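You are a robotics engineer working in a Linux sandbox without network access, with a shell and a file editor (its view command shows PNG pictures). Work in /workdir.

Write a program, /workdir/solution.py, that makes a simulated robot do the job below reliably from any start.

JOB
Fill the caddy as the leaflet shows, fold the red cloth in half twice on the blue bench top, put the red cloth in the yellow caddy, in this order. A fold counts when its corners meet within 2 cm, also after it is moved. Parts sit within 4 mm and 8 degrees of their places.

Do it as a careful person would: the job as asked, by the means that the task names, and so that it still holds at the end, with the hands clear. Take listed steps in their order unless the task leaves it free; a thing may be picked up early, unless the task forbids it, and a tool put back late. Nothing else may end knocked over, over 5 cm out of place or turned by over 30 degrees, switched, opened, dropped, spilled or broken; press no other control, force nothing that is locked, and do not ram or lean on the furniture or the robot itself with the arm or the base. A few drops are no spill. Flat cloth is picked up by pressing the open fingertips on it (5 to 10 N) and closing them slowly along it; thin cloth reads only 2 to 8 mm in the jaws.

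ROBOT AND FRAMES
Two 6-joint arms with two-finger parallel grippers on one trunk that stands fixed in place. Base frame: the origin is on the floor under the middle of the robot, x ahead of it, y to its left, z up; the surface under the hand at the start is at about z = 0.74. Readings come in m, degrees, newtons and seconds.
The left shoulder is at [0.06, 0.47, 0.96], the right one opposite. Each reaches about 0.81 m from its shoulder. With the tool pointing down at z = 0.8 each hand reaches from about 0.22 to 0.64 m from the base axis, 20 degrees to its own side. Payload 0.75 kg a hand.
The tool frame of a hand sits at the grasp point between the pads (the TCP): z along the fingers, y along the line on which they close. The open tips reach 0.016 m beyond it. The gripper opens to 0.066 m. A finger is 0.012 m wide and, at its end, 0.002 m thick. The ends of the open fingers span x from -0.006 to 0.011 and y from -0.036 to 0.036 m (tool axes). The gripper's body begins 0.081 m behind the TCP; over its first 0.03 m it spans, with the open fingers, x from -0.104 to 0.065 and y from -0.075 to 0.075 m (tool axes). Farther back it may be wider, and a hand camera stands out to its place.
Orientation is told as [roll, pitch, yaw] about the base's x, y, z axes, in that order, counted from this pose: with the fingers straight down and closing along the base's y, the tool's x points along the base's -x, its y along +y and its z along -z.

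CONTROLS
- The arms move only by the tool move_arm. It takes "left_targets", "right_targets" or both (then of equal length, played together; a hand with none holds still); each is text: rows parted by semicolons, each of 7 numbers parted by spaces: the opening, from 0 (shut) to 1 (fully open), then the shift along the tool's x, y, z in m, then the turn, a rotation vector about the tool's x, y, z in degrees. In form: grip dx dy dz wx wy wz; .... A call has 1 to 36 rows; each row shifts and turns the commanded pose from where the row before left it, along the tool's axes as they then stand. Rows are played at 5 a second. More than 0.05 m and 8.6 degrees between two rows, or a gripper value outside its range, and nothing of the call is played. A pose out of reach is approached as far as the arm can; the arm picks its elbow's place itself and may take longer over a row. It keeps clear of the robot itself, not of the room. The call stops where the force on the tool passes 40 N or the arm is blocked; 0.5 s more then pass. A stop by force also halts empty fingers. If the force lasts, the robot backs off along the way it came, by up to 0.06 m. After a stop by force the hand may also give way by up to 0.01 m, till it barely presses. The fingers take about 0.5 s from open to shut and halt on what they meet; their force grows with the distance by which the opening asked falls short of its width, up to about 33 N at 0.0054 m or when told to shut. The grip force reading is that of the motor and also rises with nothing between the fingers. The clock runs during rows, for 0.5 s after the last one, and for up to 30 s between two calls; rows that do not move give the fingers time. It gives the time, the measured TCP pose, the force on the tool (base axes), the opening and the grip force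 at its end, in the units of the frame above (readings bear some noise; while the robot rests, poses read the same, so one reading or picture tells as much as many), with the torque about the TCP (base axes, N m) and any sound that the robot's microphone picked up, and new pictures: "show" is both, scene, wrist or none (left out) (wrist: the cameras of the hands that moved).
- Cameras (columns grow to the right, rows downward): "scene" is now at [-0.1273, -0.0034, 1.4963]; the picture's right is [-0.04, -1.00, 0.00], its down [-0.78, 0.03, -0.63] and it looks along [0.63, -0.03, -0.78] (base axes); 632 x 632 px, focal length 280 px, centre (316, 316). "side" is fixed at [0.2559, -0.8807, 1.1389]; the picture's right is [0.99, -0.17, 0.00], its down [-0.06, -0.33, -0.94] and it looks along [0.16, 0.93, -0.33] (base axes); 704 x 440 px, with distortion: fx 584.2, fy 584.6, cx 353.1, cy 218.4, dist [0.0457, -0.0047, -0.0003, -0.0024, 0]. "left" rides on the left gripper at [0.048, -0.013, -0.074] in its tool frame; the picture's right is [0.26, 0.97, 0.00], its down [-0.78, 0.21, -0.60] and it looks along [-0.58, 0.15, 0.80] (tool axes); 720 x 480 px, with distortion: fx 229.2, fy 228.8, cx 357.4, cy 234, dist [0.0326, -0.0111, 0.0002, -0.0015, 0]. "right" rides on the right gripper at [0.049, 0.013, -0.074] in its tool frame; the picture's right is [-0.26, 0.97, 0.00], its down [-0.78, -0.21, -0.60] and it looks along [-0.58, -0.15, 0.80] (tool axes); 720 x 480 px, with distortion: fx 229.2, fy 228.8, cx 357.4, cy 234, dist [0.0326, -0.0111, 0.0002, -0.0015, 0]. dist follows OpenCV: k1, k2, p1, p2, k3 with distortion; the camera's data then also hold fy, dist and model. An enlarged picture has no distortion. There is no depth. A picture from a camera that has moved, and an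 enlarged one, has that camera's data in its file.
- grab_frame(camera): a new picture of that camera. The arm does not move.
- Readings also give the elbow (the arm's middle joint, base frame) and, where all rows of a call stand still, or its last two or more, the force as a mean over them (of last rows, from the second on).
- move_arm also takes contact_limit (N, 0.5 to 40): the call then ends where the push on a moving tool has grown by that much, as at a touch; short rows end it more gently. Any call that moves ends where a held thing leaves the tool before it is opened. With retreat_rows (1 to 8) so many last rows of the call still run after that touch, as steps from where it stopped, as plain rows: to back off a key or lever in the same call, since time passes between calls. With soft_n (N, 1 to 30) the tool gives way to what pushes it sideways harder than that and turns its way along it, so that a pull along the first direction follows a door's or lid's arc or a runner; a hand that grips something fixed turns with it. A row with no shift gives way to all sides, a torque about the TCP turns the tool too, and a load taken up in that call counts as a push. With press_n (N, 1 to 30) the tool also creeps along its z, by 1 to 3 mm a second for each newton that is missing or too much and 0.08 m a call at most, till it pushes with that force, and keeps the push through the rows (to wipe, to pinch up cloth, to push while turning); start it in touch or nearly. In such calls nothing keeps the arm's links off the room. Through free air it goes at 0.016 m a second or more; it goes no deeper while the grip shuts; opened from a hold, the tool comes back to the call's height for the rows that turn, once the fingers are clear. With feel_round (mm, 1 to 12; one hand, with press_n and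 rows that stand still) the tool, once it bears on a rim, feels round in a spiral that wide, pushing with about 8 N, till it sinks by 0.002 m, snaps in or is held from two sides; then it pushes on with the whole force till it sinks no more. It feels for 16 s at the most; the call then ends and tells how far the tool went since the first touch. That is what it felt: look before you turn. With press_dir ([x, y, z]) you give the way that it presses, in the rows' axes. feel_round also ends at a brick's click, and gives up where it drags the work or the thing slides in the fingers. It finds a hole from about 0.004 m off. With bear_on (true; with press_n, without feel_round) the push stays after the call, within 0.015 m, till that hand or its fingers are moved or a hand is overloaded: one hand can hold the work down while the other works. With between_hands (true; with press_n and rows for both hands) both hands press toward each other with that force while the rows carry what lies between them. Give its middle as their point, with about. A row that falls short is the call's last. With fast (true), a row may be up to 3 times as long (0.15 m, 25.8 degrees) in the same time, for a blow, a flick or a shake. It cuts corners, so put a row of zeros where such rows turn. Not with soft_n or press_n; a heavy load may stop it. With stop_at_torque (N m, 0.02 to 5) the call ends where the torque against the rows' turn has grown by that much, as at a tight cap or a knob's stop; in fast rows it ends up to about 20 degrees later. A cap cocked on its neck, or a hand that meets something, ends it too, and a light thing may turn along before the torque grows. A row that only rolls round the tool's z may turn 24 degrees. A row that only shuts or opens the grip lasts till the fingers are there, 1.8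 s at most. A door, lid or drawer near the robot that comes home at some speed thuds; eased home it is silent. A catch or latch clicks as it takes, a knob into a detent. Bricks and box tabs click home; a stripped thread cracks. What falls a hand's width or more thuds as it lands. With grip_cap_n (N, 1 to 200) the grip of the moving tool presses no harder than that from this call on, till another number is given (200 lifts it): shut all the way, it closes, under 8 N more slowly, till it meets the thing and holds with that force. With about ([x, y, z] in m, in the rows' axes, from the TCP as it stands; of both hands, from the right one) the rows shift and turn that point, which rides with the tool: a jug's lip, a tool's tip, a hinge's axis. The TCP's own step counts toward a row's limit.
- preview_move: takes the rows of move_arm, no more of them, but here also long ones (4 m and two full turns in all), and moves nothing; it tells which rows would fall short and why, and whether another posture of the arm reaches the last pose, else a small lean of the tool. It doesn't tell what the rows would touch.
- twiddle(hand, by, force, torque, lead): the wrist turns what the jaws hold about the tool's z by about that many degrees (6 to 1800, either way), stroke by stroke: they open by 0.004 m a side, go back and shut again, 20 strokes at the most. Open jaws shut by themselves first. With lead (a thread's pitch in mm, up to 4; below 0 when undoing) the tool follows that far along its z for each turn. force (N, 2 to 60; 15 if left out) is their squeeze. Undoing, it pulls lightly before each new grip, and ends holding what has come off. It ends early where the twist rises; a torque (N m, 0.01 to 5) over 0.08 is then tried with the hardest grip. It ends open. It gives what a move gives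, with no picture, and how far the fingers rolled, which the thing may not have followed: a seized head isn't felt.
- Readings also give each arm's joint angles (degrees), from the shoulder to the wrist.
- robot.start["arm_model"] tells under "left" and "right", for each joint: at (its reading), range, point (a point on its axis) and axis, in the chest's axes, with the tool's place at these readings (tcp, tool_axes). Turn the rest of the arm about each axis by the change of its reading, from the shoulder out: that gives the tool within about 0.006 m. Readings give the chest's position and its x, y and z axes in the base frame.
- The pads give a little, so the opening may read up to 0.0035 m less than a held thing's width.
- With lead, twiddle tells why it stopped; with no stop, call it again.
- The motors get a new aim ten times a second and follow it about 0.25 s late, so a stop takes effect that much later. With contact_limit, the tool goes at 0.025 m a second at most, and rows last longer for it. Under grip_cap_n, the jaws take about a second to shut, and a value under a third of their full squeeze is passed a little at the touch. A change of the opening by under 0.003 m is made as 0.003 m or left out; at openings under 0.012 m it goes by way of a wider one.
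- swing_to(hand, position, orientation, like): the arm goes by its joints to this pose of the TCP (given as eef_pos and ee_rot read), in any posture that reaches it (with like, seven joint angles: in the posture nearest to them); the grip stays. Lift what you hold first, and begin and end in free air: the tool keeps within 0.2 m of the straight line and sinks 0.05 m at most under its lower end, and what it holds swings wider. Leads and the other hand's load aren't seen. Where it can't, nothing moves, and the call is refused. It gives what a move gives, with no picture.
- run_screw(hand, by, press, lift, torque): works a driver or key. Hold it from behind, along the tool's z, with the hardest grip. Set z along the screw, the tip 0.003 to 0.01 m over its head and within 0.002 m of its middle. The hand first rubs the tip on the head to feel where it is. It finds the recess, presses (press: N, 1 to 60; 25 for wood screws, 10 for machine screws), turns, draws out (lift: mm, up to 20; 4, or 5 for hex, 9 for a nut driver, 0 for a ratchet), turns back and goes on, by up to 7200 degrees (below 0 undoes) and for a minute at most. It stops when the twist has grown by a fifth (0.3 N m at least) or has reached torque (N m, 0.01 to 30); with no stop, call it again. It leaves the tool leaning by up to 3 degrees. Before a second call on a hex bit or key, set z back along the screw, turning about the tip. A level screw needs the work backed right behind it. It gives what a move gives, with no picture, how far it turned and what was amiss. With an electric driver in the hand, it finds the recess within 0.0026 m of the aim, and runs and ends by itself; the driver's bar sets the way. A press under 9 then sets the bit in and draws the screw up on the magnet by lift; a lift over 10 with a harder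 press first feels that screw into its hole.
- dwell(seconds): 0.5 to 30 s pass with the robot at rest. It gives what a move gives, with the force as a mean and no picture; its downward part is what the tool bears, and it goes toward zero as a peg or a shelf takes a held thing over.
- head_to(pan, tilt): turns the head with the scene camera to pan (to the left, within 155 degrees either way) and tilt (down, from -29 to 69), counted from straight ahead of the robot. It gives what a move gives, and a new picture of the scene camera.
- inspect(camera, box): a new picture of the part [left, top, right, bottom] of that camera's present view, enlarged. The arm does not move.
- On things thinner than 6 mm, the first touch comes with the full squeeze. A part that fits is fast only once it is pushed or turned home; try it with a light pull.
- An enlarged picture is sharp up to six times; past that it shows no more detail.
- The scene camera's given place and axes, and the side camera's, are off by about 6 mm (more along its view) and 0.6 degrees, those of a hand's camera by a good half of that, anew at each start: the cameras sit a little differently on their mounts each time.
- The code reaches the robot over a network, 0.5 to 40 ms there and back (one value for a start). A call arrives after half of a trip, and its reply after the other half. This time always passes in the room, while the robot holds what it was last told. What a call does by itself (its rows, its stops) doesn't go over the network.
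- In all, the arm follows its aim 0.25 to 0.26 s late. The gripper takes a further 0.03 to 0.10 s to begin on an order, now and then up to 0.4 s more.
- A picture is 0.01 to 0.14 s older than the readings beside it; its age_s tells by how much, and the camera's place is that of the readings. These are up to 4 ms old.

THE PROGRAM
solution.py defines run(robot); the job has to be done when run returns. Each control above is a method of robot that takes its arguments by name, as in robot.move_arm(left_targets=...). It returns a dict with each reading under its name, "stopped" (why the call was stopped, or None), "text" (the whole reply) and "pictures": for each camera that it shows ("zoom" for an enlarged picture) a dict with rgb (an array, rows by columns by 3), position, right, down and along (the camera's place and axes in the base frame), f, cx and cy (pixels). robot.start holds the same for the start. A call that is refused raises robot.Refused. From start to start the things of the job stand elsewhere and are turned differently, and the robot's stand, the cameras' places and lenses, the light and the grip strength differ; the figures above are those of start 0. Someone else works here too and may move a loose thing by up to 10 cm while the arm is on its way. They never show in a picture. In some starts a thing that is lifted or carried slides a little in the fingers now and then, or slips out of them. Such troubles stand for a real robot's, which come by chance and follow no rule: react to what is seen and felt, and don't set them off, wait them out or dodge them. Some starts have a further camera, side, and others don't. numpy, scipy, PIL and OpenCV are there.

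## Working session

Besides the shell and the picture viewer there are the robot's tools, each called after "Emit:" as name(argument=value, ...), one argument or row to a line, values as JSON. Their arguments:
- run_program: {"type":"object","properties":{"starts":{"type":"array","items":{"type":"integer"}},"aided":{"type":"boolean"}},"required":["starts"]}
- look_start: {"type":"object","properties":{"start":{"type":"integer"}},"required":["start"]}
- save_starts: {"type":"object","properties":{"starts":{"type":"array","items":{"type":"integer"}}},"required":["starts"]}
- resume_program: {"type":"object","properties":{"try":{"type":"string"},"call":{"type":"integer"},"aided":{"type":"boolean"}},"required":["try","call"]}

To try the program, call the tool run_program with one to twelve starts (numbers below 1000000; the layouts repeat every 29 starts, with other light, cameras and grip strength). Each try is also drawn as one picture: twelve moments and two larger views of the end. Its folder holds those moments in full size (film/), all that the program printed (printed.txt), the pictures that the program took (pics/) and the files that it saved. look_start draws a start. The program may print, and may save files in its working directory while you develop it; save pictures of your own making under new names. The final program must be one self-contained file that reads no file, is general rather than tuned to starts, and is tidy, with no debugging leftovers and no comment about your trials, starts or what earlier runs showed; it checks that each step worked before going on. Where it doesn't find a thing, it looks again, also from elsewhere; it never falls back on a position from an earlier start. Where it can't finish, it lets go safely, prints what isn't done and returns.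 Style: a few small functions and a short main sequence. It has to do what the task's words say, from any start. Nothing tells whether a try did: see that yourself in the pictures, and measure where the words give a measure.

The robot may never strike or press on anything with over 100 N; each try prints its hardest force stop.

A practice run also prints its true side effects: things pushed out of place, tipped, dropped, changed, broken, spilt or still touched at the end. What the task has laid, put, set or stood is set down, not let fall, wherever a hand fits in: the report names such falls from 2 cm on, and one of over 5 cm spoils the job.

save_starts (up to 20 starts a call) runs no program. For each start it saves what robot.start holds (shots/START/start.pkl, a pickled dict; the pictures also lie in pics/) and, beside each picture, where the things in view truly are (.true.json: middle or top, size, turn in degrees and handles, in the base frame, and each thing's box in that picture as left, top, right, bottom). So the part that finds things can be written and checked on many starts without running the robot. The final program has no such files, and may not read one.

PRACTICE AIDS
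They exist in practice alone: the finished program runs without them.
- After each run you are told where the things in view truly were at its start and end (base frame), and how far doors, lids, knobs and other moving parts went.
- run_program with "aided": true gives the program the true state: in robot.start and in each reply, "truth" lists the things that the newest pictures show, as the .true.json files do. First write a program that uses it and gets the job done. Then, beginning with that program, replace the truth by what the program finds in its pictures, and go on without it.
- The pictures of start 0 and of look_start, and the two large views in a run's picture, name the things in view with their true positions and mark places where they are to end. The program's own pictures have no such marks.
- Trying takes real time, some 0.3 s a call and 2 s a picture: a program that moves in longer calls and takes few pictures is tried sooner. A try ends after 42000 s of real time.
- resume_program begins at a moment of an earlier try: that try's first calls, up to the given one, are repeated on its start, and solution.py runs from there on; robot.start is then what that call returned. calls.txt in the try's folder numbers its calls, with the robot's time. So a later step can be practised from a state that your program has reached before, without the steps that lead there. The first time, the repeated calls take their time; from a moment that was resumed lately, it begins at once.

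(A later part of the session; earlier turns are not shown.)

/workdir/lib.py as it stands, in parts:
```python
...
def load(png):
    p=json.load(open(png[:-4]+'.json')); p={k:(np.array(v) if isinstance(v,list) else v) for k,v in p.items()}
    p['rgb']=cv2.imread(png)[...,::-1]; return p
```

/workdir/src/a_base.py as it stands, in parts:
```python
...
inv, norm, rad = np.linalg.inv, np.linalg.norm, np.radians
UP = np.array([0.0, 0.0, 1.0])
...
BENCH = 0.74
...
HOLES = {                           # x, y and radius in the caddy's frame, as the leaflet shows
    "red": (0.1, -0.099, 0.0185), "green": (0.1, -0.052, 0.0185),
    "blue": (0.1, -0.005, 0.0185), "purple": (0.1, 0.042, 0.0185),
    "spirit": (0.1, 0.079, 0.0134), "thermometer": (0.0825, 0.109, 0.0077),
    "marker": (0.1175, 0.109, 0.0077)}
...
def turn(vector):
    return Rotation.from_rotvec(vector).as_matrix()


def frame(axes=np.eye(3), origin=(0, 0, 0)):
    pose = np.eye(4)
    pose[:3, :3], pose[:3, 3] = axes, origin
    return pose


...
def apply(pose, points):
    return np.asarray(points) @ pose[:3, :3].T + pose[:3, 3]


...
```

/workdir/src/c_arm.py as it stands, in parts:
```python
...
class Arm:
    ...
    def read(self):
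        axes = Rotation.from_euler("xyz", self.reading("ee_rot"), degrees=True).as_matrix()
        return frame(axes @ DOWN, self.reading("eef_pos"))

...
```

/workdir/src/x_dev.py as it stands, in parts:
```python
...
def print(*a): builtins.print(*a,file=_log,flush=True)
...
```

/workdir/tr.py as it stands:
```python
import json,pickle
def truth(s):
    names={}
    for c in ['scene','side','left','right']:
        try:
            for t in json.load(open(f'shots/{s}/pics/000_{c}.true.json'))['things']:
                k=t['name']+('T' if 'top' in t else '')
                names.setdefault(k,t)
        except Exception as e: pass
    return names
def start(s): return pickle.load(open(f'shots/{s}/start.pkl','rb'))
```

```bash
cd /workdir; cat src/c_arm.py src/x_dev.py src/x_cloth.py src/e8.py
```

```text
# ---------------------------------------------------------------- the arms

JOINTS = [0, 1, 3, 4, 5, 6]
STRETCH = 0.588                     # the wrist's greatest working distance from the shoulder
STIFFNESS = np.array([43, 150, 130, 10, 37, 10])   # of the joints, N m per radian
TIP = frame(origin=(0.0025, 0, 0.016))              # between the fingertips
WRIST = 0.2                         # from the wrist to the TCP


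class Arm:
    """One arm. It learns how the true hand differs from the readings and makes up for friction."""

    def __init__(self, cell, side):
        self.cell, self.side = cell, side
        model, chest = cell.reply["arm_model"][side], np.array(cell.reply["chest position"])
        self.pivots = np.array(model["point"])[JOINTS] + chest
        self.axes = unit(np.array(model["axis"])[JOINTS])
        self.zero = rad(model["at"])[JOINTS]
        self.limits = rad(model["range"])[JOINTS]
        self.rest = frame(Rotation.from_matrix(np.transpose(model["tool_axes"])).as_matrix(), model["tcp"] + chest)
        self.shoulder = self.pivots[1]
        self.aim = self.read()
        self.mount = inv(self.aim) @ View(cell.reply["pictures"][side]).told
        # Errors: six joint offsets, the camera's mount, and the arm's place in the scene camera's frame.
        self.errors = np.zeros(16)
        self.doubt = np.diag(np.square([0.01, 0.012, 0.02, 0.04, 0.03, 0.04, 0.003, 0.003, 0.004,
                                        0.006, 0.006, 0.006, 0.008, 0.008, 0.002, 0.01]))
        self.leaning = np.zeros(6)  # the way each joint moved last
        self.grip = 1.0

    def reading(self, name):
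        return self.cell.reply[f"{self.side}_{name}"]

    def read(self):
        axes = Rotation.from_euler("xyz", self.reading("ee_rot"), degrees=True).as_matrix()
        return frame(axes @ DOWN, self.reading("eef_pos"))

    def chain(self, angles):
        """The tool's pose at these joint angles, and its Jacobian."""
        pose, pivots, axes = np.eye(4), [], []
        for pivot, axis, spin in zip(self.pivots, self.axes, turn(self.axes * (angles - self.zero)[:, None])):
            pivots.append(apply(pose, pivot))
            axes.append(pose[:3, :3] @ axis)
            pose = pose @ frame(spin, pivot - spin @ pivot)
        pose = pose @ self.rest
        return pose, np.c_[np.cross(axes, pose[:3, 3] - pivots), axes].T

    def solve(self, goal, angles):
        """Joint angles near the given ones that reach the goal."""
        for _ in range(40):
            pose, jacobian = self.chain(angles)
            miss = gap(pose, goal)
            if norm(miss) < 2e-5:
                return angles
            step = np.linalg.solve(jacobian.T @ jacobian + 1e-6 * np.eye(6), jacobian.T @ miss)
            angles = angles + step * min(1, 0.3 / norm(step))
        raise Trouble(f"the {self.side} hand can't reach {goal[:3, 3].round(2)}")

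    def angles(self):
        return self.solve(self.read(), rad(self.reading("joint angles"))[JOINTS])

    def stand(self, errors):
        return frame(turn(UP * errors[15]), errors[12:15] + self.shoulder) @ frame(origin=-self.shoulder)

    def hand(self, angles=None, errors=None):
        """The true pose of the tool."""
        errors = self.errors if errors is None else errors
        return self.stand(errors) @ self.chain((self.angles() if angles is None else angles) + errors[:6])[0]

    def eye(self, angles=None, errors=None):
        """The true pose of the hand's camera."""
        return self.hand(angles, errors) @ self.mount @ nudge((self.errors if errors is None else errors)[6:12])

    def motors(self, goal, near):
        """The joint readings at which the tool truly is at the goal."""
        return self.solve(inv(self.stand(self.errors)) @ goal, near + self.errors[:6]) - self.errors[:6]

    def learn(self, mismatch, noise):
        """Update the errors so that a measurement's mismatch shrinks (a Kalman step)."""
        miss, slope = slopes(mismatch, self.errors)
        gain = self.doubt @ slope.T @ inv(slope @ self.doubt @ slope.T + noise)
        self.errors = self.errors - gain @ miss
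        self.doubt = self.doubt - gain @ slope @ self.doubt + np.diag([1e-6] * 6 + [0] * 10)

    def learn_eye(self, eye, information):
        angles = self.angles()
        self.learn(lambda errors: twist(inv(eye) @ self.eye(angles, errors)),
                   inv(information + np.eye(6)) + np.diag(np.repeat([0.0008, 0.0025], 3) ** 2))

    def lag(self, angles, leaning):
        """How far the joints rest from their aims, by weight and by friction."""
        lever = norm(self.chain(angles)[0][:2, 3] - self.shoulder[:2]) - 0.05 * abs(np.sin(angles[[1, 2, 4]].sum()))
        sag = np.array([0, 2.8 * lever, 0.35, 0, 0, 0])
        return rad(sag - leaning * np.array([0.13, 0.15 + 1.8 * lever, 0.55, 0.2, 0.3, 0.25]))

    def bearing(self, point):
        return heading(point - self.shoulder)

    def reaches(self, pose, stretch=STRETCH):
        return norm(pose[:3, 3] - WRIST * pose[:3, 2] - self.shoulder) <= stretch

    def least_tilt(self, point):
        """The least lean from straight down with which the tool reaches a point (inf: it can't)."""
        return next((tilt for tilt in rad(np.arange(0, 71, 2))
                     if self.reaches(tool_pose(point, self.bearing(point), tilt))), np.inf)

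    def aims(self, path):
        """The poses to command so that the tool truly follows a path."""
        angles = self.angles()
        bias = angles - self.solve(self.aim, angles) - self.lag(angles, self.leaning)
        aims = []
        for pose in path:
            ahead = self.motors(pose, angles)
            self.leaning = np.where(np.abs(ahead - angles) > rad(0.04), np.sign(ahead - angles), self.leaning)
            angles = ahead
            aims.append(self.chain(angles - self.lag(angles, self.leaning) - bias)[0])
        return aims

    def move(self, *goals, **options):
        return self.cell.move({self: goals}, **options)

    def settle(self, goal, within=0.002, tries=4):
        for _ in range(tries):
            if norm(gap(self.hand(), goal) * np.repeat([1, 0.1], 3)) < within:
                break
            self.move(goal)

    def jaws(self, *openings, **options):
        """Work the fingers, one row for each opening, while the tool stays."""
        return self.cell.play({self: [(self.aim, opening) for opening in openings]}, **options)

    def press(self, pose, newtons):
        """Bear down on a surface with the fingertips of a pose, learning its height. Gives the aim without the push."""
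        for attempt in range(5):
            self.settle(shifted(pose, UP * 0.012), 0.003)
            self.move(pose, step=0.004)
            light, angles = self.aim, self.angles()
            give = self.chain(angles)[1][2] * newtons / STIFFNESS
            self.cell.play({self: [(self.chain(self.solve(light, angles) - give * share)[0], self.grip)
                                   for share in (0.4, 0.7, 1, 1)]})
            angles, before = self.angles(), self.hand()
            self.learn(lambda errors: ((self.hand(angles, errors) - pose) @ TIP)[2:3, 3], [[0.001 ** 2]])
            if abs(before[2, 3] - pose[2, 3]) < 0.0025:
                return light
            self.cell.play({self: [(light, self.grip)]})
        raise Trouble(f"the {self.side} hand doesn't find the bench")

    def swing(self, goal):
        """Go through free air to a pose, by the joints; this also tells the arm's aim anew."""
        side = 1 if self.side == "left" else -1
        bearing = self.bearing(goal[:3, 3])
        spin = (bearing - heading(goal[:3, 1]) + 1.5 * np.pi) % (2 * np.pi) - np.pi
        before = self.angles()
        angles = self.motors(goal, np.array([-side * bearing, 0.4, 1.3, 0, 1.2, -side * spin]))
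        self.leaning = np.sign(angles - before)
        aim = self.chain(angles - self.lag(angles, self.leaning))[0]
        euler = Rotation.from_matrix(aim[:3, :3] @ DOWN).as_euler("xyz", degrees=True)
        self.cell.call("swing_to", hand=self.side, position=aim[:3, 3].tolist(), orientation=euler.tolist(),
                       like=np.insert(np.degrees(angles), 2, 0).tolist())
        self.aim = aim

    def park(self):
        side = 1 if self.side == "left" else -1
        self.swing(tool_pose((0.27, 0.62 * side, 1.08), rad(35 * side)))

    def look(self, points=None):
        """A picture of the hand's camera, enlarged on the points if any are given."""
        view = self.cell.picture(self.side, self.eye(), points)
        view.pose = self.eye()
        return view

    def sight(self, points=None):
        """Measure the camera's pose on the caddy and learn from it."""
        view, caddy = self.look(points), self.cell.caddy
        if self.doubt[3:6, 3:6].trace() > 1e-3:
            spins = turn(rad(list(itertools.product(range(-8, 9), range(-8, 9), range(-6, 7, 2)))))
            seen = best_overlap(view, np.array([view.pose @ frame(s) @ inv(view.pose) @ caddy for s in spins]))
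            view.pose = caddy @ inv(seen) @ view.pose
        view.pose, information, met = fit_caddy(view, caddy)
        if met.sum() < 60:
            return None
        self.learn_eye(view.pose, information)
        return view


class Cell:
    """The robot and what it knows of the bench."""

    def __init__(self, robot):
        self.robot, self.reply = robot, robot.start
        self.lenses = {name: View(picture) for name, picture in robot.start["pictures"].items()}
        self.left, self.right = self.arms = [Arm(self, side) for side in ("left", "right")]
        self.scene_error = np.eye(4)
        self.caddy = None

    def call(self, control, **arguments):
        reply = getattr(self.robot, control)(**arguments)
        if "left_eef_pos" in reply:
            self.reply = reply
        return reply

    def picture(self, camera, pose, points):
        if points is None:
            return View(self.call("grab_frame", camera=camera)["pictures"][camera])
        self.lenses[camera].pose = pose
        return View(self.call("inspect", camera=camera, box=self.lenses[camera].box(points))["pictures"]["zoom"])

    def scene(self, points=None):
        """A picture of the scene camera, enlarged on the points if any are given."""
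        view = self.picture("scene", self.scene_error @ self.lenses["scene"].told, points)
        view.pose = self.scene_error @ view.told
        return view

    def play(self, rows, **options):
        """Command each arm's list of (pose, opening). Tells why the call was stopped, if it was."""
        aims, texts = {arm: arm.aim for arm in rows}, {arm: [] for arm in rows}
        for row in zip(*rows.values()):
            steps = [gap(aims[arm], pose) for arm, (pose, _) in zip(rows, row)]
            parts = 1 + int(max(max(norm(step[:3]) / 0.049, norm(step[3:]) / rad(8.4)) for step in steps))
            for arm, (pose, opening) in zip(rows, row):
                poses = [blend(aims[arm], pose, i / parts) for i in range(parts + 1)]
                for a, b in itertools.pairwise(poses):
                    step = twist(inv(a) @ b) * np.repeat([1, 180 / np.pi], 3)
                    texts[arm].append((" ".join(f"{v:.5f}" for v in [opening, *step]), b, opening))
                aims[arm] = pose
        for first in range(0, len(texts[arm]), 36):
            batch = {arm: text[first:first + 36] for arm, text in texts.items()}
            reply = self.call("move_arm", **options,
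                              **{f"{arm.side}_targets": ";".join(r[0] for r in text) for arm, text in batch.items()})
            for arm, text in batch.items():
                line = (text[-1][1] - arm.aim)[:3, 3]
                _, arm.aim, arm.grip = text[-1]
                if reply["stopped"] or "press_n" in options:
                    line = unit(line) if reply["stopped"] else UP
                    arm.aim = shifted(arm.aim, line * (line @ (arm.read() - arm.aim)[:3, 3]))
            if reply["stopped"]:
                return reply["stopped"]

    def move(self, goals, step=0.035, **options):
        """Take arms together along straight lines through their lists of true poses."""
        paths, starts = {arm: [] for arm in goals}, [arm.hand() for arm in goals]
        for ends in zip(*goals.values()):
            steps = [gap(a, b) for a, b in zip(starts, ends)]
            parts = 1 + int(max(max(norm(s[:3]) / step, norm(s[3:]) / rad(7)) for s in steps))
            for arm, a, b in zip(goals, starts, ends):
                paths[arm] += [blend(a, b, (i + 1) / parts) for i in range(parts)]
            starts = ends
        return self.play({arm: [(aim, arm.grip) for aim in arm.aims(path)] for arm, path in paths.items()}, **options)


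def caddy_corners(caddy, margin=0.0):
    return apply(caddy, list(itertools.product((-0.13 - margin, 0.13 + margin), (-0.124 - margin, 0.124 + margin), (0, RIM))))


def survey(cell):
    """Find the caddy, and level the scene camera on it."""
    for arm in cell.arms:
        arm.park()
    cell.lenses["scene"] = wide = View(cell.call("head_to", pan=0, tilt=50)["pictures"]["scene"])
    seen, met = find_caddy(cell.scene(caddy_corners(find_caddy(wide)[0], 0.04)))
    cell.caddy = levelled(seen)
    cell.scene_error = cell.caddy @ inv(seen) @ cell.scene_error


def calibrate(arm):
    """Look at the caddy from several postures to learn the arm's errors."""
    middle = arm.cell.caddy[:3, 3]
    bearing = arm.bearing(middle)
    distance = norm((middle - arm.shoulder)[:2])
    for height, back, swerve, spin in ((0.28, 0.1, 0, 0), (0.2, 0.06, 0.12, -50), (0.2, 0.06, -0.12, 50), (0.24, 0.2, 0, 0)):
        point = arm.shoulder + along(bearing + swerve) * min(distance - back, 0.6 - back)
        point[2] = BENCH + height
        tilt = np.clip(np.arctan2(norm((middle - point)[:2]), height) - rad(30), 0, rad(30))
        pose = tool_pose(point, heading(middle - point), tilt) @ frame(turn(UP * rad(spin)))
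        arm.swing(pose)
        arm.sight(caddy_corners(arm.cell.caddy, 0.04) if arm.doubt[3:6, 3:6].trace() < 1e-3 else None)


import pickle
np.set_printoptions(precision=3,suppress=True,linewidth=170)
TRUTH={}
import builtins
_log=open('log.txt','w')
def print(*a): builtins.print(*a,file=_log,flush=True)
_call=Cell.call
def _note(r):
    for t in r.get('truth') or []: TRUTH[t['name']+('T' if 'top' in t else '')]=t
def _spy(self,control,**a):
    r=_call(self,control,**a); _note(r)
    if r.get('stopped'): print('STOP',r['time_s'],r['stopped'])
    extra=[l for l in r['text'].split('\n') if not l.startswith(('left_','right_','time_s','chest','head pan','truth','left joints','right joints','stopped','stops so')) and l.strip()]
    if extra and control in ('move_arm','swing_to'): print('TEXT',r.get('time_s'),' | '.join(extra)[:260])
    return r
Cell.call=_spy
U=np.repeat([1e3,57.3],3)
TAB=np.array([[0.455, -0.2, 0.384, 0.258], [0.51, -0.227, 0.398, 0.266], [0.509, -0.284, 0.399, 0.239], [0.534, -0.249, 0.385, 0.236], [0.44, -0.045, 0.404, 0.432], [0.511, -0.257, 0.401, 0.272], [0.56, -0.494, 0.455, 0.02], [0.455, -0.35, 0.384, 0.06], [0.557, -0.21, 0.459, 0.298], [0.496, -0.358, 0.41, 0.104], [0.455, -0.2, 0.41, 0.204], [0.471, -0.299, 0.384, 0.208], [0.474, -0.45, 0.415, 0.072], [0.505, -0.15, 0.447, 0.284], [0.455, -0.3, 0.387, 0.146], [0.487, -0.394, 0.405, 0.165], [0.507, -0.344, 0.383, 0.118], [0.455, -0.2, 0.415, 0.232], [0.51, -0.259, 0.407, 0.264], [0.481, -0.324, 0.418, 0.088], [0.539, -0.256, 0.397, 0.171], [0.447, -0.406, 0.377, 0.079], [0.526, -0.317, 0.388, 0.114], [0.48, -0.354, 0.385, 0.134], [0.483, -0.216, 0.386, 0.219], [0.455, -0.2, 0.403, 0.221], [0.473, -0.22, 0.414, 0.266], [0.488, -0.237, 0.413, 0.227], [0.565, -0.34, 0.419, 0.154]])
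def layout():
    return int(np.argmin(norm(TAB-[*TRUTH['yellow caddy']['centre'][:2],*TRUTH['red cloth']['centre'][:2]],axis=1)))
def say(arm,tag='',goal=None):
    H=arm.hand()
    print(tag,arm.side[0],'t',arm.cell.reply['time_s'],H[:3,3],'' if goal is None else (gap(goal,H)*U).round(1),'F',arm.reading('force'),'gap',arm.reading('finger_gap'),arm.reading('gripper_force'))
def to_scene(cell):
    t=TRUTH['yellow caddy']; return cell.caddy@inv(frame(turn(UP*rad(t['yaw'])),(*t['centre'][:2],BENCH)))
def cloth(cell,tag='',pic=True):
    if not hasattr(cell,'cbox'):
        m=np.array(TRUTH['red cloth']['centre']); cell.cbox=m+np.array([[-.2,.25,0],[.2,-.25,0],[.2,.25,.12],[-.2,-.25,0]])
    if pic: cell.scene(cell.cbox)
    t=TRUTH['red cloth']; c=apply(cell.G,t['own_corners'])
    print(tag,'cloth',(c-[0,0,.74]).__mul__(1000).round().astype(int).tolist(),t['top_z'],t.get('lies_open')); return c

def guarded(f):
    def run(robot):
        try: f(robot)
        except Exception:
            import traceback; print(traceback.format_exc()[-700:])
    return run
def at_tip(point,yaw,tilt=0): return tool_pose(point,yaw,tilt)@inv(TIP)
def fit_tilt(arm,pts,yaw,lo=0):
    return next(t for t in rad(np.arange(lo,70,2)) if all(arm.reaches(at_tip(p,yaw,t),.58) for p in pts))
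def see(cell,tag=''):
    m=np.array(TRUTH['red cloth']['centre'])
    if not hasattr(cell,'cbox'): cell.cbox=m+np.array([[-.2,.25,0],[.2,-.25,0],[.2,.25,.12],[-.2,-.25,0]])
    o=cloth_outline(cell.scene(cell.cbox)); cloth(cell,tag,False); return o
def sight_cloth(arm,o):
    v=arm.look(); before=arm.hand()
    pose,info,met=fit_outline(v,o)
    arm.learn_eye(pose,info); print('sight',arm.side,met.sum(),len(met),(gap(before,arm.hand())*U).round(1))
def pinch(cell,poses,o,op=1.0,n=6,steps=6):
    for a,P in poses.items():
        a.swing(shifted(P,UP*.14)); a.jaws(1)
        if o is not None: sight_cloth(a,o)
        a.jaws(op)
    light={}
    for a,P in poses.items(): light[a]=a.press(P,n); say(a,'press',P)
    cell.play({a:[(a.aim,g) for g in np.linspace(op,0,steps+1)[1:]] for a in poses})
    for a,P in poses.items(): say(a,'shut',P)
    cell.play({a:[(light[a],0)] for a in poses})
def rolled(P,d,u=None,roll=0):
    T=P@TIP
    return frame((np.eye(3) if u is None else turn(np.cross(UP,u)*roll))@T[:3,:3],T[:3,3]+d)@inv(TIP)
def release(cell,path,u):
    cell.play({a:[(a.aim,.15),(a.aim,.3)] for a in path})
    cell.move({a:[shifted(p[-1],u*.02+UP*.02),shifted(p[-1],u*.02+UP*.12)] for a,p in path.items()},step=.02)
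    for a in path: a.park()
def fold1(cell,op,inset,pull,x0=.47,x1=.29,hang=.135):
    L,R=cell.arms; o=see(cell); c=corners_of(o); c[:,2]=BENCH+.001
    X=unit(c[3]+c[2]-c[0]-c[1]); Y=np.cross(UP,X); hx=heading(X)
    A=(c[1]+c[2])/2+Y*inset; B=(c[0]+c[3])/2-Y*inset; M=(A+B)/2; shift=X*(x0-M[0])
    H={L:at_tip(B,hx-np.pi/2,fit_tilt(L,[B+shift+UP*.17],hx-np.pi/2)),R:at_tip(A,hx+np.pi/2,fit_tilt(R,[A+shift+UP*.17],hx+np.pi/2))}
    pinch(cell,H,o,op)
    H={L:shifted(H[L],Y*pull/2),R:shifted(H[R],-Y*pull/2)}
    cell.move({a:[rolled(P,UP*.02),rolled(P,UP*.17),rolled(P,UP*.17+shift)] for a,P in H.items()},step=.02)
    cloth(cell,'up'); print([a.reading('finger_gap') for a in H],norm((L.hand()@TIP-R.hand()@TIP)[:3,3])-norm(A-B))
    path={a:[rolled(P,shift-X*(x0-x1)*s+UP*h,-X,rad(15)*s) for s,h in ((0,hang),(.2,hang-.012),(.4,hang*.72),(.6,hang*.48),(.8,hang*.25),(1,.008))] for a,P in H.items()}
    cell.move(path,step=.02)
    release(cell,path,-X)
    return see(cell,'fold1')
def begin(robot,arms=(0,1)):
    cell=Cell(robot); _note(robot.start); k=layout(); survey(cell); cell.G=to_scene(cell)
    for i in arms: calibrate(cell.arms[i]); cell.arms[i].park()
    return cell,k
def test(cell,a,g,yaw,op=1,n=8,h=.045,tag=''):
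    P=at_tip(np.r_[g[:2],BENCH+.001],yaw,fit_tilt(a,[g],yaw)); pinch(cell,{a:P},None,op,n)
    a.move(shifted(P,UP*h),step=.02); a.look(); cloth(cell,tag+' lifted',h>.05); print(a.reading('finger_gap'))
    a.move(shifted(P,UP*.006),step=.02); a.jaws(.3,.6,op); a.move(shifted(P,UP*.1)); a.park()
@guarded
def run(robot):
    cell,k=begin(robot); L,R=cell.arms
    o=fold1(cell,.7,.02,.012,x0=.48,x1=.31)
    for a,var in zip((L,R,L),{16:'acf',12:'bdf',19:'eaf',22:'deg'}[k]):
        c=corners_of(o); Y=unit(c[3]-c[2]); X=np.cross(Y,UP); hx=heading(X)
        q,W=(c[3],-Y) if a is L else (c[2],Y); D=unit(W-X)
        if var=='a': test(cell,a,q+W*(.023-.006)-X*.02,hx,.7,tag=var)
        if var=='b': test(cell,a,q+W*(.033-.006)-X*.02,hx,1,tag=var)
        if var=='c': test(cell,a,q+W*.05-X*.02,hx,1,22,tag=var)
        if var=='d': test(cell,a,q+D*(.033-.004),heading(D)+(np.pi/2 if a is L else -np.pi/2),1,tag=var)
        if var=='e': test(cell,a,q+D*.03,heading(D)+(np.pi if a is L else 0),1,tag=var)
        if var in 'fg':
            m=(c[2]+c[3])/2; near=o[(abs((o-m)@Y)<.01)&((o-m)@X>-.05)]; m=near.mean(0); op=1 if var=='g' else .7
            test(cell,a,m-X*(.033*op-.006),hx-np.pi/2,op,h=.09,tag=var)
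        o=see(cell)
```

View /workdir/start0/pics/000_scene.png

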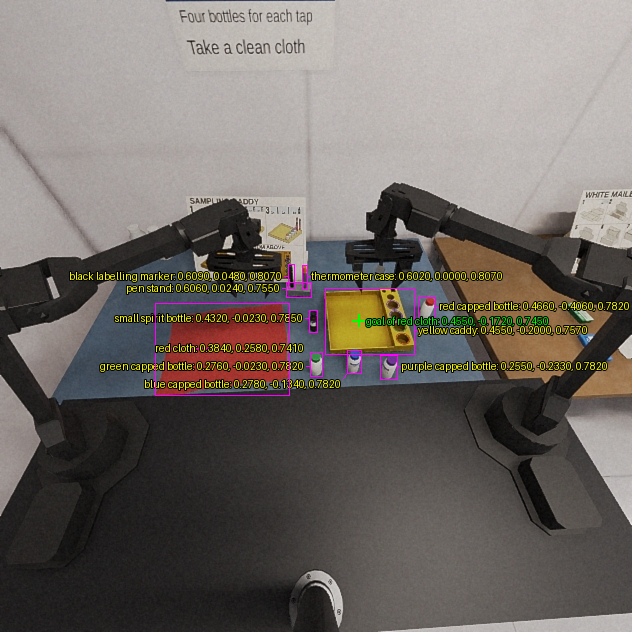

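```bash
cd /workdir; cat lib.py; cat mont.py; python3 - <<'E'
import pickle,numpy as np,cv2
ims=[]
for s in (1,4,8,23):
    d=pickle.load(open(f'runs/004_start{s}/d.pkl','rb'))
    print(d.keys(), d['all'].keys() if isinstance(d['all'],dict) else type(d['all']))
    ims.append(d['all']['rgb'])
    print(d['all']['rgb'].shape,d['all']['f'])
print(d['T'])
cv2.imwrite('v/a.png',np.vstack([np.hstack(ims[:2]),np.hstack(ims[2:])])[...,::-1])
E
```

```text
import sys,pickle,glob,json,time
sys.path.insert(0,'/workdir')
exec(open('/workdir/src/a_base.py').read()+open('/workdir/src/b_view.py').read())
from tr import *
np.set_printoptions(precision=2,suppress=True,linewidth=170)
def load(png):
    p=json.load(open(png[:-4]+'.json')); p={k:(np.array(v) if isinstance(v,list) else v) for k,v in p.items()}
    p['rgb']=cv2.imread(png)[...,::-1]; return p
import sys,glob,cv2,numpy as np
# usage: mont.py runglob[,runglob] pattern cols size [first last]
runs,pat,cols,sz=sys.argv[1],sys.argv[2],int(sys.argv[3]),int(sys.argv[4])
fs=[]
for rg in runs.split(','):
  for run in sorted(glob.glob('runs/'+rg)):
    f=sorted(f for p in pat.split(',') for f in glob.glob(f'{run}/pics/*{p}*.png')+glob.glob(f'{run}/*{p}*.png') if '/000_' not in f)
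    if len(sys.argv)>5: f=f[int(sys.argv[5]):(int(sys.argv[6]) or None)]
    fs+=f
ims=[]
for f in fs:
    im=cv2.imread(f); k=sz/im.shape[1]; im=cv2.resize(im,None,fx=k,fy=k,interpolation=cv2.INTER_AREA)
    cv2.putText(im,f.split('/')[1][9:]+':'+f.split('/')[-1][:-4],(3,14),0,0.45,(0,0,0),3)
    cv2.putText(im,f.split('/')[1][9:]+':'+f.split('/')[-1][:-4],(3,14),0,0.45,(0,255,255),1); ims.append(im)
rows=[ims[i:i+cols] for i in range(0,len(ims),cols)]
W=np.zeros((sum(max(i.shape[0] for i in r) for r in rows),cols*sz,3),np.uint8); y=0
for r in rows:
    for j,im in enumerate(r): W[y:y+im.shape[0],j*sz:j*sz+im.shape[1]]=im
    y+=max(i.shape[0] for i in r)
cv2.imwrite('v/a.png',W); print(len(ims),W.shape)
dict_keys(['T', 'wide', 'leaflet', 'caddy', 'all', 'cloth']) dict_keys(['position', 'right', 'down', 'along', 'f', 'cx', 'cy', 'age_s', 'rgb'])
(632, 632, 3) 970.2
dict_keys(['T', 'wide', 'leaflet', 'caddy', 'all', 'cloth']) dict_keys(['position', 'right', 'down', 'along', 'f', 'cx', 'cy', 'age_s', 'rgb'])
(632, 632, 3) 825.9
dict_keys(['T', 'wide', 'leaflet', 'caddy', 'all', 'cloth']) dict_keys(['position', 'right', 'down', 'along', 'f', 'cx', 'cy', 'age_s', 'rgb'])
(632, 632, 3) 830.4
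dict_keys(['T', 'wide', 'leaflet', 'caddy', 'all', 'cloth']) dict_keys(['position', 'right', 'down', 'along', 'f', 'cx', 'cy', 'age_s', 'rgb'])
(632, 632, 3) 952.8
{'red capped bottle': {'name': 'red capped bottle', 'centre': [0.268, -0.536, 0.782], 'size': [0.035, 0.035, 0.085], 'yaw': 158.0, 'tilt': 0, 'foot_top_z': [0.74, 0.825]}, 'green capped bottle': {'name': 'green capped bottle', 'centre': [0.476, -0.12, 0.782], 'size': [0.035, 0.035, 0.085], 'yaw': 154.0, 'tilt': 0, 'foot_top_z': [0.74, 0.825]}, 'blue capped bottle': {'name': 'blue capped bottle', 'centre': [0.276, -0.342, 0.782], 'size': [0.035, 0.035, 0.085], 'yaw': -62.0, 'tilt': 0, 'foot_top_z': [0.74, 0.825]}, 'purple capped bottle': {'name': 'purple capped bottle', 'centre': [0.237, -0.421, 0.782], 'size': [0.035, 0.035, 0.085], 'yaw': -87.0, 'tilt': 0, 'foot_top_z': [0.74, 0.825]}, 'small spirit bottle': {'name': 'small spirit bottle', 'centre': [0.385, -0.136, 0.785], 'size': [0.025, 0.025, 0.089], 'yaw': 146.0, 'tilt': 0, 'foot_top_z': [0.74, 0.829]}, 'thermometer case': {'name': 'thermometer case', 'centre': [0.615, -0.082, 0.807], 'size': [0.016, 0.016, 0.125], 'yaw': -71.0, 'tilt': 0, 'foot_top_z': [0.745, 0.87]}, 'black labelling marker': {'name': 'black labelling marker', 'centre': [0.599, -0.037, 0.807], 'size': [0.016, 0.016, 0.125], 'yaw': -71.0, 'tilt': 0, 'foot_top_z': [0.745, 0.87]}, 'red cloth': {'name': 'red cloth', 'centre': [0.385, 0.134, 0.741], 'corners': [[0.534, -0.055, 0.741], [0.526, 0.327, 0.741], [0.227, 0.329, 0.741], [0.236, -0.053, 0.742]], 'top_z': 0.743, 'own_corners': [[0.227, 0.329, 0.741], [0.236, -0.053, 0.742], [0.534, -0.055, 0.741], [0.526, 0.327, 0.741]], 'lies_open': 1.0}, 'blue bench topT': {'name': 'blue bench top', 'top': [0.56, 0.005, 0.74], 'size': [1.23, 0.7],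 'yaw': -90.0}, 'yellow caddyT': {'name': 'yellow caddy', 'top': [0.453, -0.36, 0.745], 'size': [0.196, 0.24], 'yaw': 12.0}, 'pen stand': {'name': 'pen stand', 'centre': [0.607, -0.06, 0.755], 'size': [0.09, 0.044, 0.03], 'yaw': -71.0, 'tilt': 0, 'foot_top_z': [0.74, 0.77]}, 'yellow caddy': {'name': 'yellow caddy', 'centre': [0.48, -0.354, 0.757], 'size': [0.26, 0.248, 0.034], 'yaw': 12.0, 'tilt': 0, 'foot_top_z': [0.74, 0.774]}, 'leaflet': {'name': 'leaflet', 'centre': [0.773, 0.085, 0.873], 'size': [0.42, 0.193, 0.265], 'yaw': -90.0, 'tilt': 0, 'foot_top_z': [0.74, 1.005]}}
```

View /workdir/v/a.png

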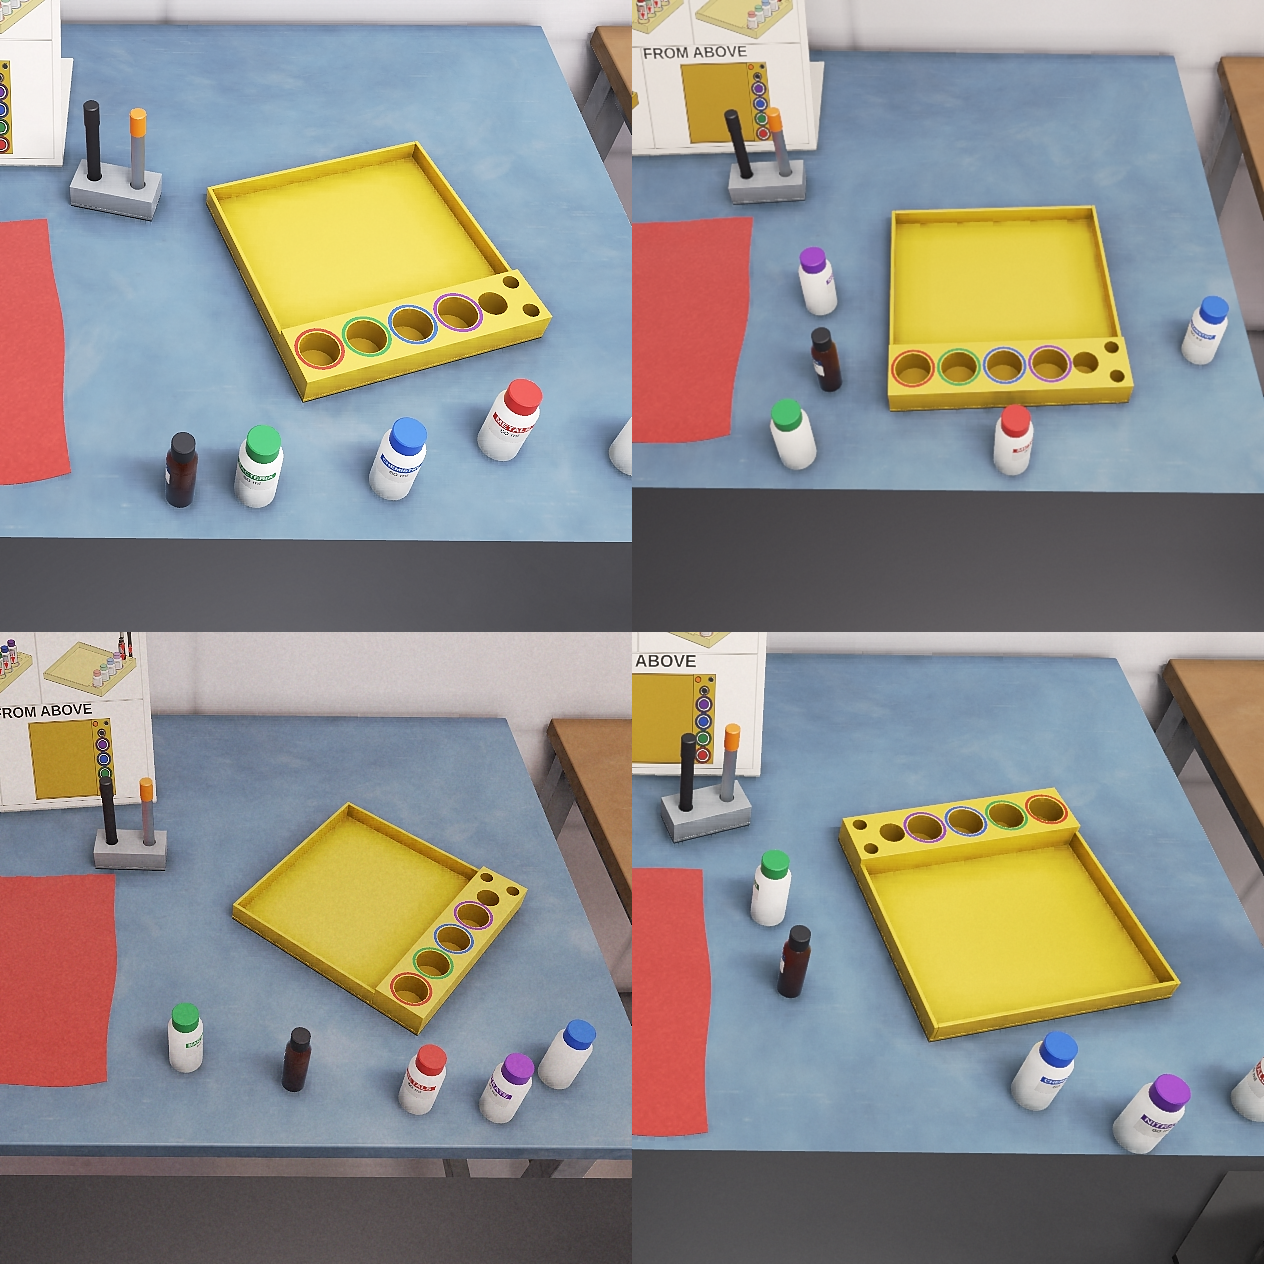

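```bash
cd /workdir; python3 - <<'E'
import pickle,numpy as np,cv2
d=pickle.load(open(f'runs/004_start1/d.pkl','rb'))
im=d['leaflet']['rgb']; print(im.shape,d['leaflet']['f'])
cv2.imwrite('v/a.png',cv2.resize(im,None,fx=1.8,fy=1.8,interpolation=cv2.INTER_CUBIC)[...,::-1])
E
cat tr.py; python3 - <<'E'
import json
for f in ['/workdir/shots/0/pics/000_scene.true.json']:
    t=json.load(open(f))
    for x in (t if isinstance(t,list) else t.get('things',t)): print(x)
E
```

```text
(632, 632, 3) 1567.3
import json,pickle
def truth(s):
    names={}
    for c in ['scene','side','left','right']:
        try:
            for t in json.load(open(f'shots/{s}/pics/000_{c}.true.json'))['things']:
                k=t['name']+('T' if 'top' in t else '')
                names.setdefault(k,t)
        except Exception as e: pass
    return names
def start(s): return pickle.load(open(f'shots/{s}/start.pkl','rb'))
{'name': 'red capped bottle', 'centre': [0.466, -0.406, 0.782], 'size': [0.035, 0.035, 0.085], 'yaw': 95.0, 'tilt': 0, 'foot_top_z': [0.74, 0.825], 'box': [418, 297, 435, 320]}
{'name': 'green capped bottle', 'centre': [0.276, -0.023, 0.782], 'size': [0.035, 0.035, 0.085], 'yaw': 20.0, 'tilt': 0, 'foot_top_z': [0.74, 0.825], 'box': [310, 352, 322, 376]}
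{'name': 'blue capped bottle', 'centre': [0.278, -0.134, 0.782], 'size': [0.035, 0.035, 0.085], 'yaw': -75.0, 'tilt': 0, 'foot_top_z': [0.74, 0.825], 'box': [347, 350, 361, 373]}
{'name': 'purple capped bottle', 'centre': [0.255, -0.233, 0.782], 'size': [0.035, 0.035, 0.085], 'yaw': -173.0, 'tilt': 0, 'foot_top_z': [0.74, 0.825], 'box': [380, 355, 397, 379]}
{'name': 'small spirit bottle', 'centre': [0.432, -0.023, 0.785], 'size': [0.025, 0.025, 0.089], 'yaw': -126.0, 'tilt': 0, 'foot_top_z': [0.74, 0.829], 'box': [309, 310, 317, 332]}
{'name': 'thermometer case', 'centre': [0.602, 0.0, 0.807], 'size': [0.016, 0.016, 0.125], 'yaw': -98.0, 'tilt': 0, 'foot_top_z': [0.745, 0.87], 'box': [302, 265, 307, 289]}
{'name': 'black labelling marker', 'centre': [0.609, 0.048, 0.807], 'size': [0.016, 0.016, 0.125], 'yaw': -98.0, 'tilt': 0, 'foot_top_z': [0.745, 0.87], 'box': [288, 264, 294, 288]}
{'name': 'red cloth', 'centre': [0.384, 0.258, 0.741], 'corners': [[0.553, 0.086, 0.741], [0.503, 0.464, 0.741], [0.206, 0.435, 0.741], [0.256, 0.056, 0.742]], 'top_z': 0.743, 'own_corners': [[0.206, 0.435, 0.741], [0.256, 0.056, 0.742], [0.553, 0.086, 0.741], [0.503, 0.464, 0.741]], 'lies_open': 1.0, 'box': [155, 303, 289, 395]}
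{'name': 'blue bench top', 'top': [0.56, 0.105, 0.74], 'size': [1.23, 0.7], 'yaw': -90.0}
{'name': 'yellow caddy', 'top': [0.455, -0.172, 0.745], 'size': [0.196, 0.24], 'yaw': -90.0}
{'name': 'yellow caddy', 'centre': [0.455, -0.2, 0.757], 'size': [0.26, 0.248, 0.034], 'yaw': -90.0, 'tilt': 0, 'foot_top_z': [0.74, 0.774], 'box': [325, 288, 414, 354]}
{'name': 'pen stand', 'centre': [0.606, 0.024, 0.755], 'size': [0.09, 0.044, 0.03], 'yaw': -98.0, 'tilt': 0, 'foot_top_z': [0.74, 0.77], 'box': [286, 282, 311, 297]}
```

View /workdir/v/a.png

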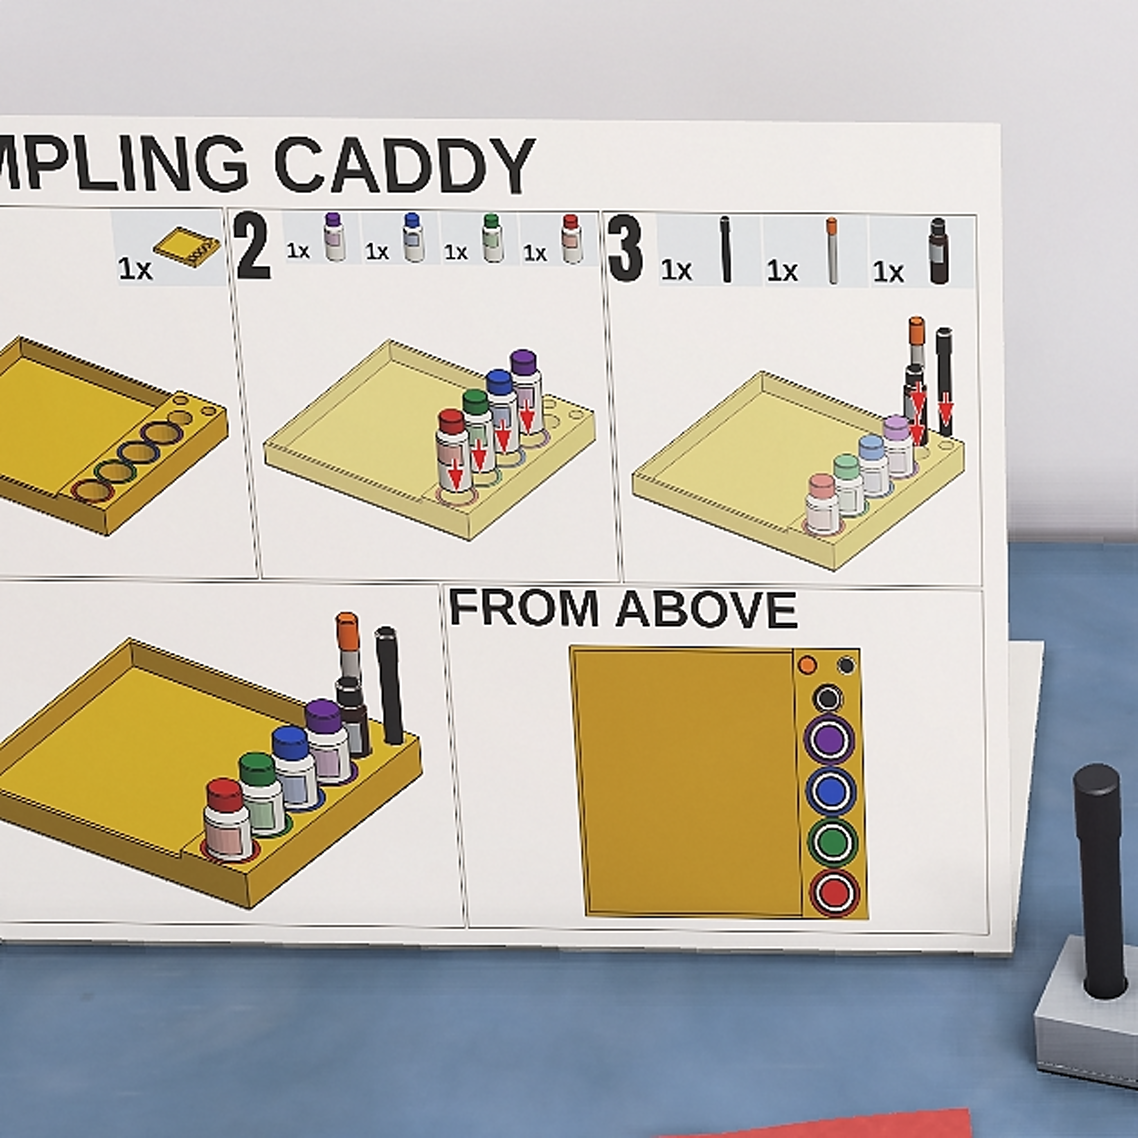

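```bash
cd /workdir; cat > /tmp/r1.py <<'E'
exec(open('/workdir/lib.py').read())
N={'purple':'purple capped bottle','blue':'blue capped bottle','green':'green capped bottle','red':'red capped bottle','spirit':'small spirit bottle','thermometer':'thermometer case','marker':'black labelling marker'}
SH={'L':np.array([.06,.47,.96]),'R':np.array([.06,-.47,.96])}
def tilt(p,s,st=.595):
    d=p-SH[s]; r=norm(d[:2])
    for t in range(0,90):
        if np.hypot(r-.2*np.sin(rad(t)),d[2]+.2*np.cos(rad(t)))<=st: return t
    return 99
for s in range(29):
    T=truth(s); c=T['yellow caddy']; C=frame(turn(UP*rad(c['yaw'])),(*c['centre'][:2],BENCH))
    row=f"{s:2d} yaw{c['yaw']:5.0f} "
    for k,n in N.items():
        z=.85 if k in('thermometer','marker') else .82
        h=apply(C,[*HOLES[k][:2],0]); h[2]=z+.035
        if n in T:
            p=np.r_[T[n]['centre'][:2],z+.03]; a=f"{tilt(p,'R'):2d}"+(f"/{tilt(p,'L'):2d}" if z>.83 or tilt(p,'R')>15 else '')
        else: a='??'
        row+=f"| {k[0]} {a:5s}>{tilt(h,'R'):2d}"+(f"/{tilt(h,'L'):2d}" if z>.83 else '')
    print(row)
E
python3 /tmp/r1.py
```

```text
 0 yaw  -90 | p  0   > 0| b  0   > 0| g  0   > 0| r  0   > 0| s  0   > 0| t 40/40> 0/99| m 54/32> 0/99
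 1 yaw -163 | p  0   > 0| b  0   > 0| g  0   > 0| r  0   > 0| s  0   > 0| t 40/38> 0/99| m 55/32> 0/99
 2 yaw  104 | p  6   > 0| b  0   > 0| g  0   > 0| r  0   > 5| s  0   > 0| t 15/52> 0/63| m 22/38> 0/47
 3 yaw  125 | p  0   > 0| b  0   > 0| g  0   > 0| r  0   > 8| s  0   > 0| t 63/40> 0/78| m 68/26> 0/54
 4 yaw -177 | p 45/ 0> 0| b  0   > 0| g 21/ 0> 0| r  0   > 0| s 23/ 0> 0| t 99/ 9> 0/34| m 99/ 3> 0/30
 5 yaw   81 | p  0   > 0| b  0   > 0| g  0   > 4| r  0   >15| s  0   > 0| t 15/40> 0/42| m 17/25> 0/33
 6 yaw  119 | p  0   > 0| b  0   > 0| g  0   > 0| r  0   > 0| s  0   > 0| t 25/99> 0/99| m 35/99> 0/99
 7 yaw  -90 | p  0   > 0| b  0   > 0| g  0   > 0| r  0   > 0| s  0   > 0| t 14/99> 0/99| m 24/99> 0/99
 8 yaw -130 | p  0   > 0| b  0   > 0| g  0   > 0| r  0   > 0| s  0   > 0| t 99/37> 0/99| m 99/30> 0/99
 9 yaw  179 | p  0   > 0| b  0   > 0| g  0   > 0| r  0   > 0| s  0   > 0| t 20/99> 0/99| m 30/99> 0/99
10 yaw  -90 | p  0   > 0| b  0   > 0| g  0   > 0| r  0   > 0| s  0   > 0| t 38/40> 0/99| m 51/31> 0/99
11 yaw  110 | p  0   > 0| b  0   > 0| g  5   > 0| r  0   > 0| s  0   > 0| t 37/41> 0/69| m 50/33> 0/51
12 yaw   75 | p  0   > 0| b  0   > 0| g  0   > 0| r  0   > 0| s  0   > 0| t 14/99> 0/99| m 20/99> 0/99
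13 yaw  -90 | p  0   > 0| b  0   > 0| g  0   > 0| r  0   > 0| s 18/10> 0| t 71/43> 6/99| m 99/34> 3/99
14 yaw  -90 | p  0   > 0| b  0   > 0| g  0   > 0| r  0   > 0| s  0   > 0| t 24/70> 0/99| m 33/52> 0/99
15 yaw   52 | p  0   > 0| b  0   > 0| g  0   > 0| r  0   > 0| s  0   > 0| t 21/73> 0/99| m 31/54> 0/99
16 yaw -121 | p  0   > 0| b  0   > 0| g  0   > 0| r  0   > 0| s  0   > 0| t 16/99> 0/99| m 23/58> 0/99
17 yaw  -90 | p  0   > 0| b  0   > 0| g  0   > 0| r  0   > 0| s  8   > 0| t 45/38> 0/99| m 59/29> 0/99
18 yaw  139 | p  0   > 0| b  0   > 0| g  0   > 0| r  0   > 0| s  0   > 0| t 50/34> 0/99| m 66/25> 0/78
19 yaw -172 | p  0   > 0| b  0   > 0| g  0   > 0| r  0   > 0| s  0   > 0| t 22/75> 0/99| m 32/56> 0/99
20 yaw  178 | p  0   > 0| b  0   > 0| g  0   > 0| r  0   > 0| s  0   > 0| t 28/62> 0/99| m 36/46> 0/99
21 yaw   91 | p  0   > 0| b  0   > 0| g  0   > 0| r  0   > 0| s  0   > 0| t  6/99> 0/99| m 11/99> 0/99
22 yaw  172 | p  0   > 0| b  0   > 0| g  0   > 0| r  0   > 0| s  0   > 0| t 32/99> 0/99| m 38/99> 0/99
23 yaw   12 | p  0   > 0| b  0   > 0| g  0   > 0| r  0   > 0| s  0   > 0| t 27/70> 0/99| m 32/48> 0/99
24 yaw  166 | p  0   > 0| b  0   > 0| g  0   > 0| r  0   > 0| s 16/28> 0| t 43/35> 0/99| m 59/29> 0/99
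25 yaw  -90 | p  0   > 0| b  0   > 0| g  0   > 0| r  0   > 0| s  0   > 0| t 35/44> 0/99| m 44/33> 0/99
26 yaw    0 | p  0   > 1| b  0   > 0| g  0   > 0| r  0   > 0| s  6   > 7| t 36/47> 9/58| m 46/36>17/74
27 yaw  166 | p 19/28> 0| b  0   > 0| g  0   > 0| r  0   > 0| s  0   > 0| t 47/39> 0/99| m 63/30> 0/99
28 yaw -178 | p  0   > 0| b  0   > 0| g  0   > 0| r  0   > 0| s  0   > 0| t  8/99> 0/99| m 16/99> 0/99
```

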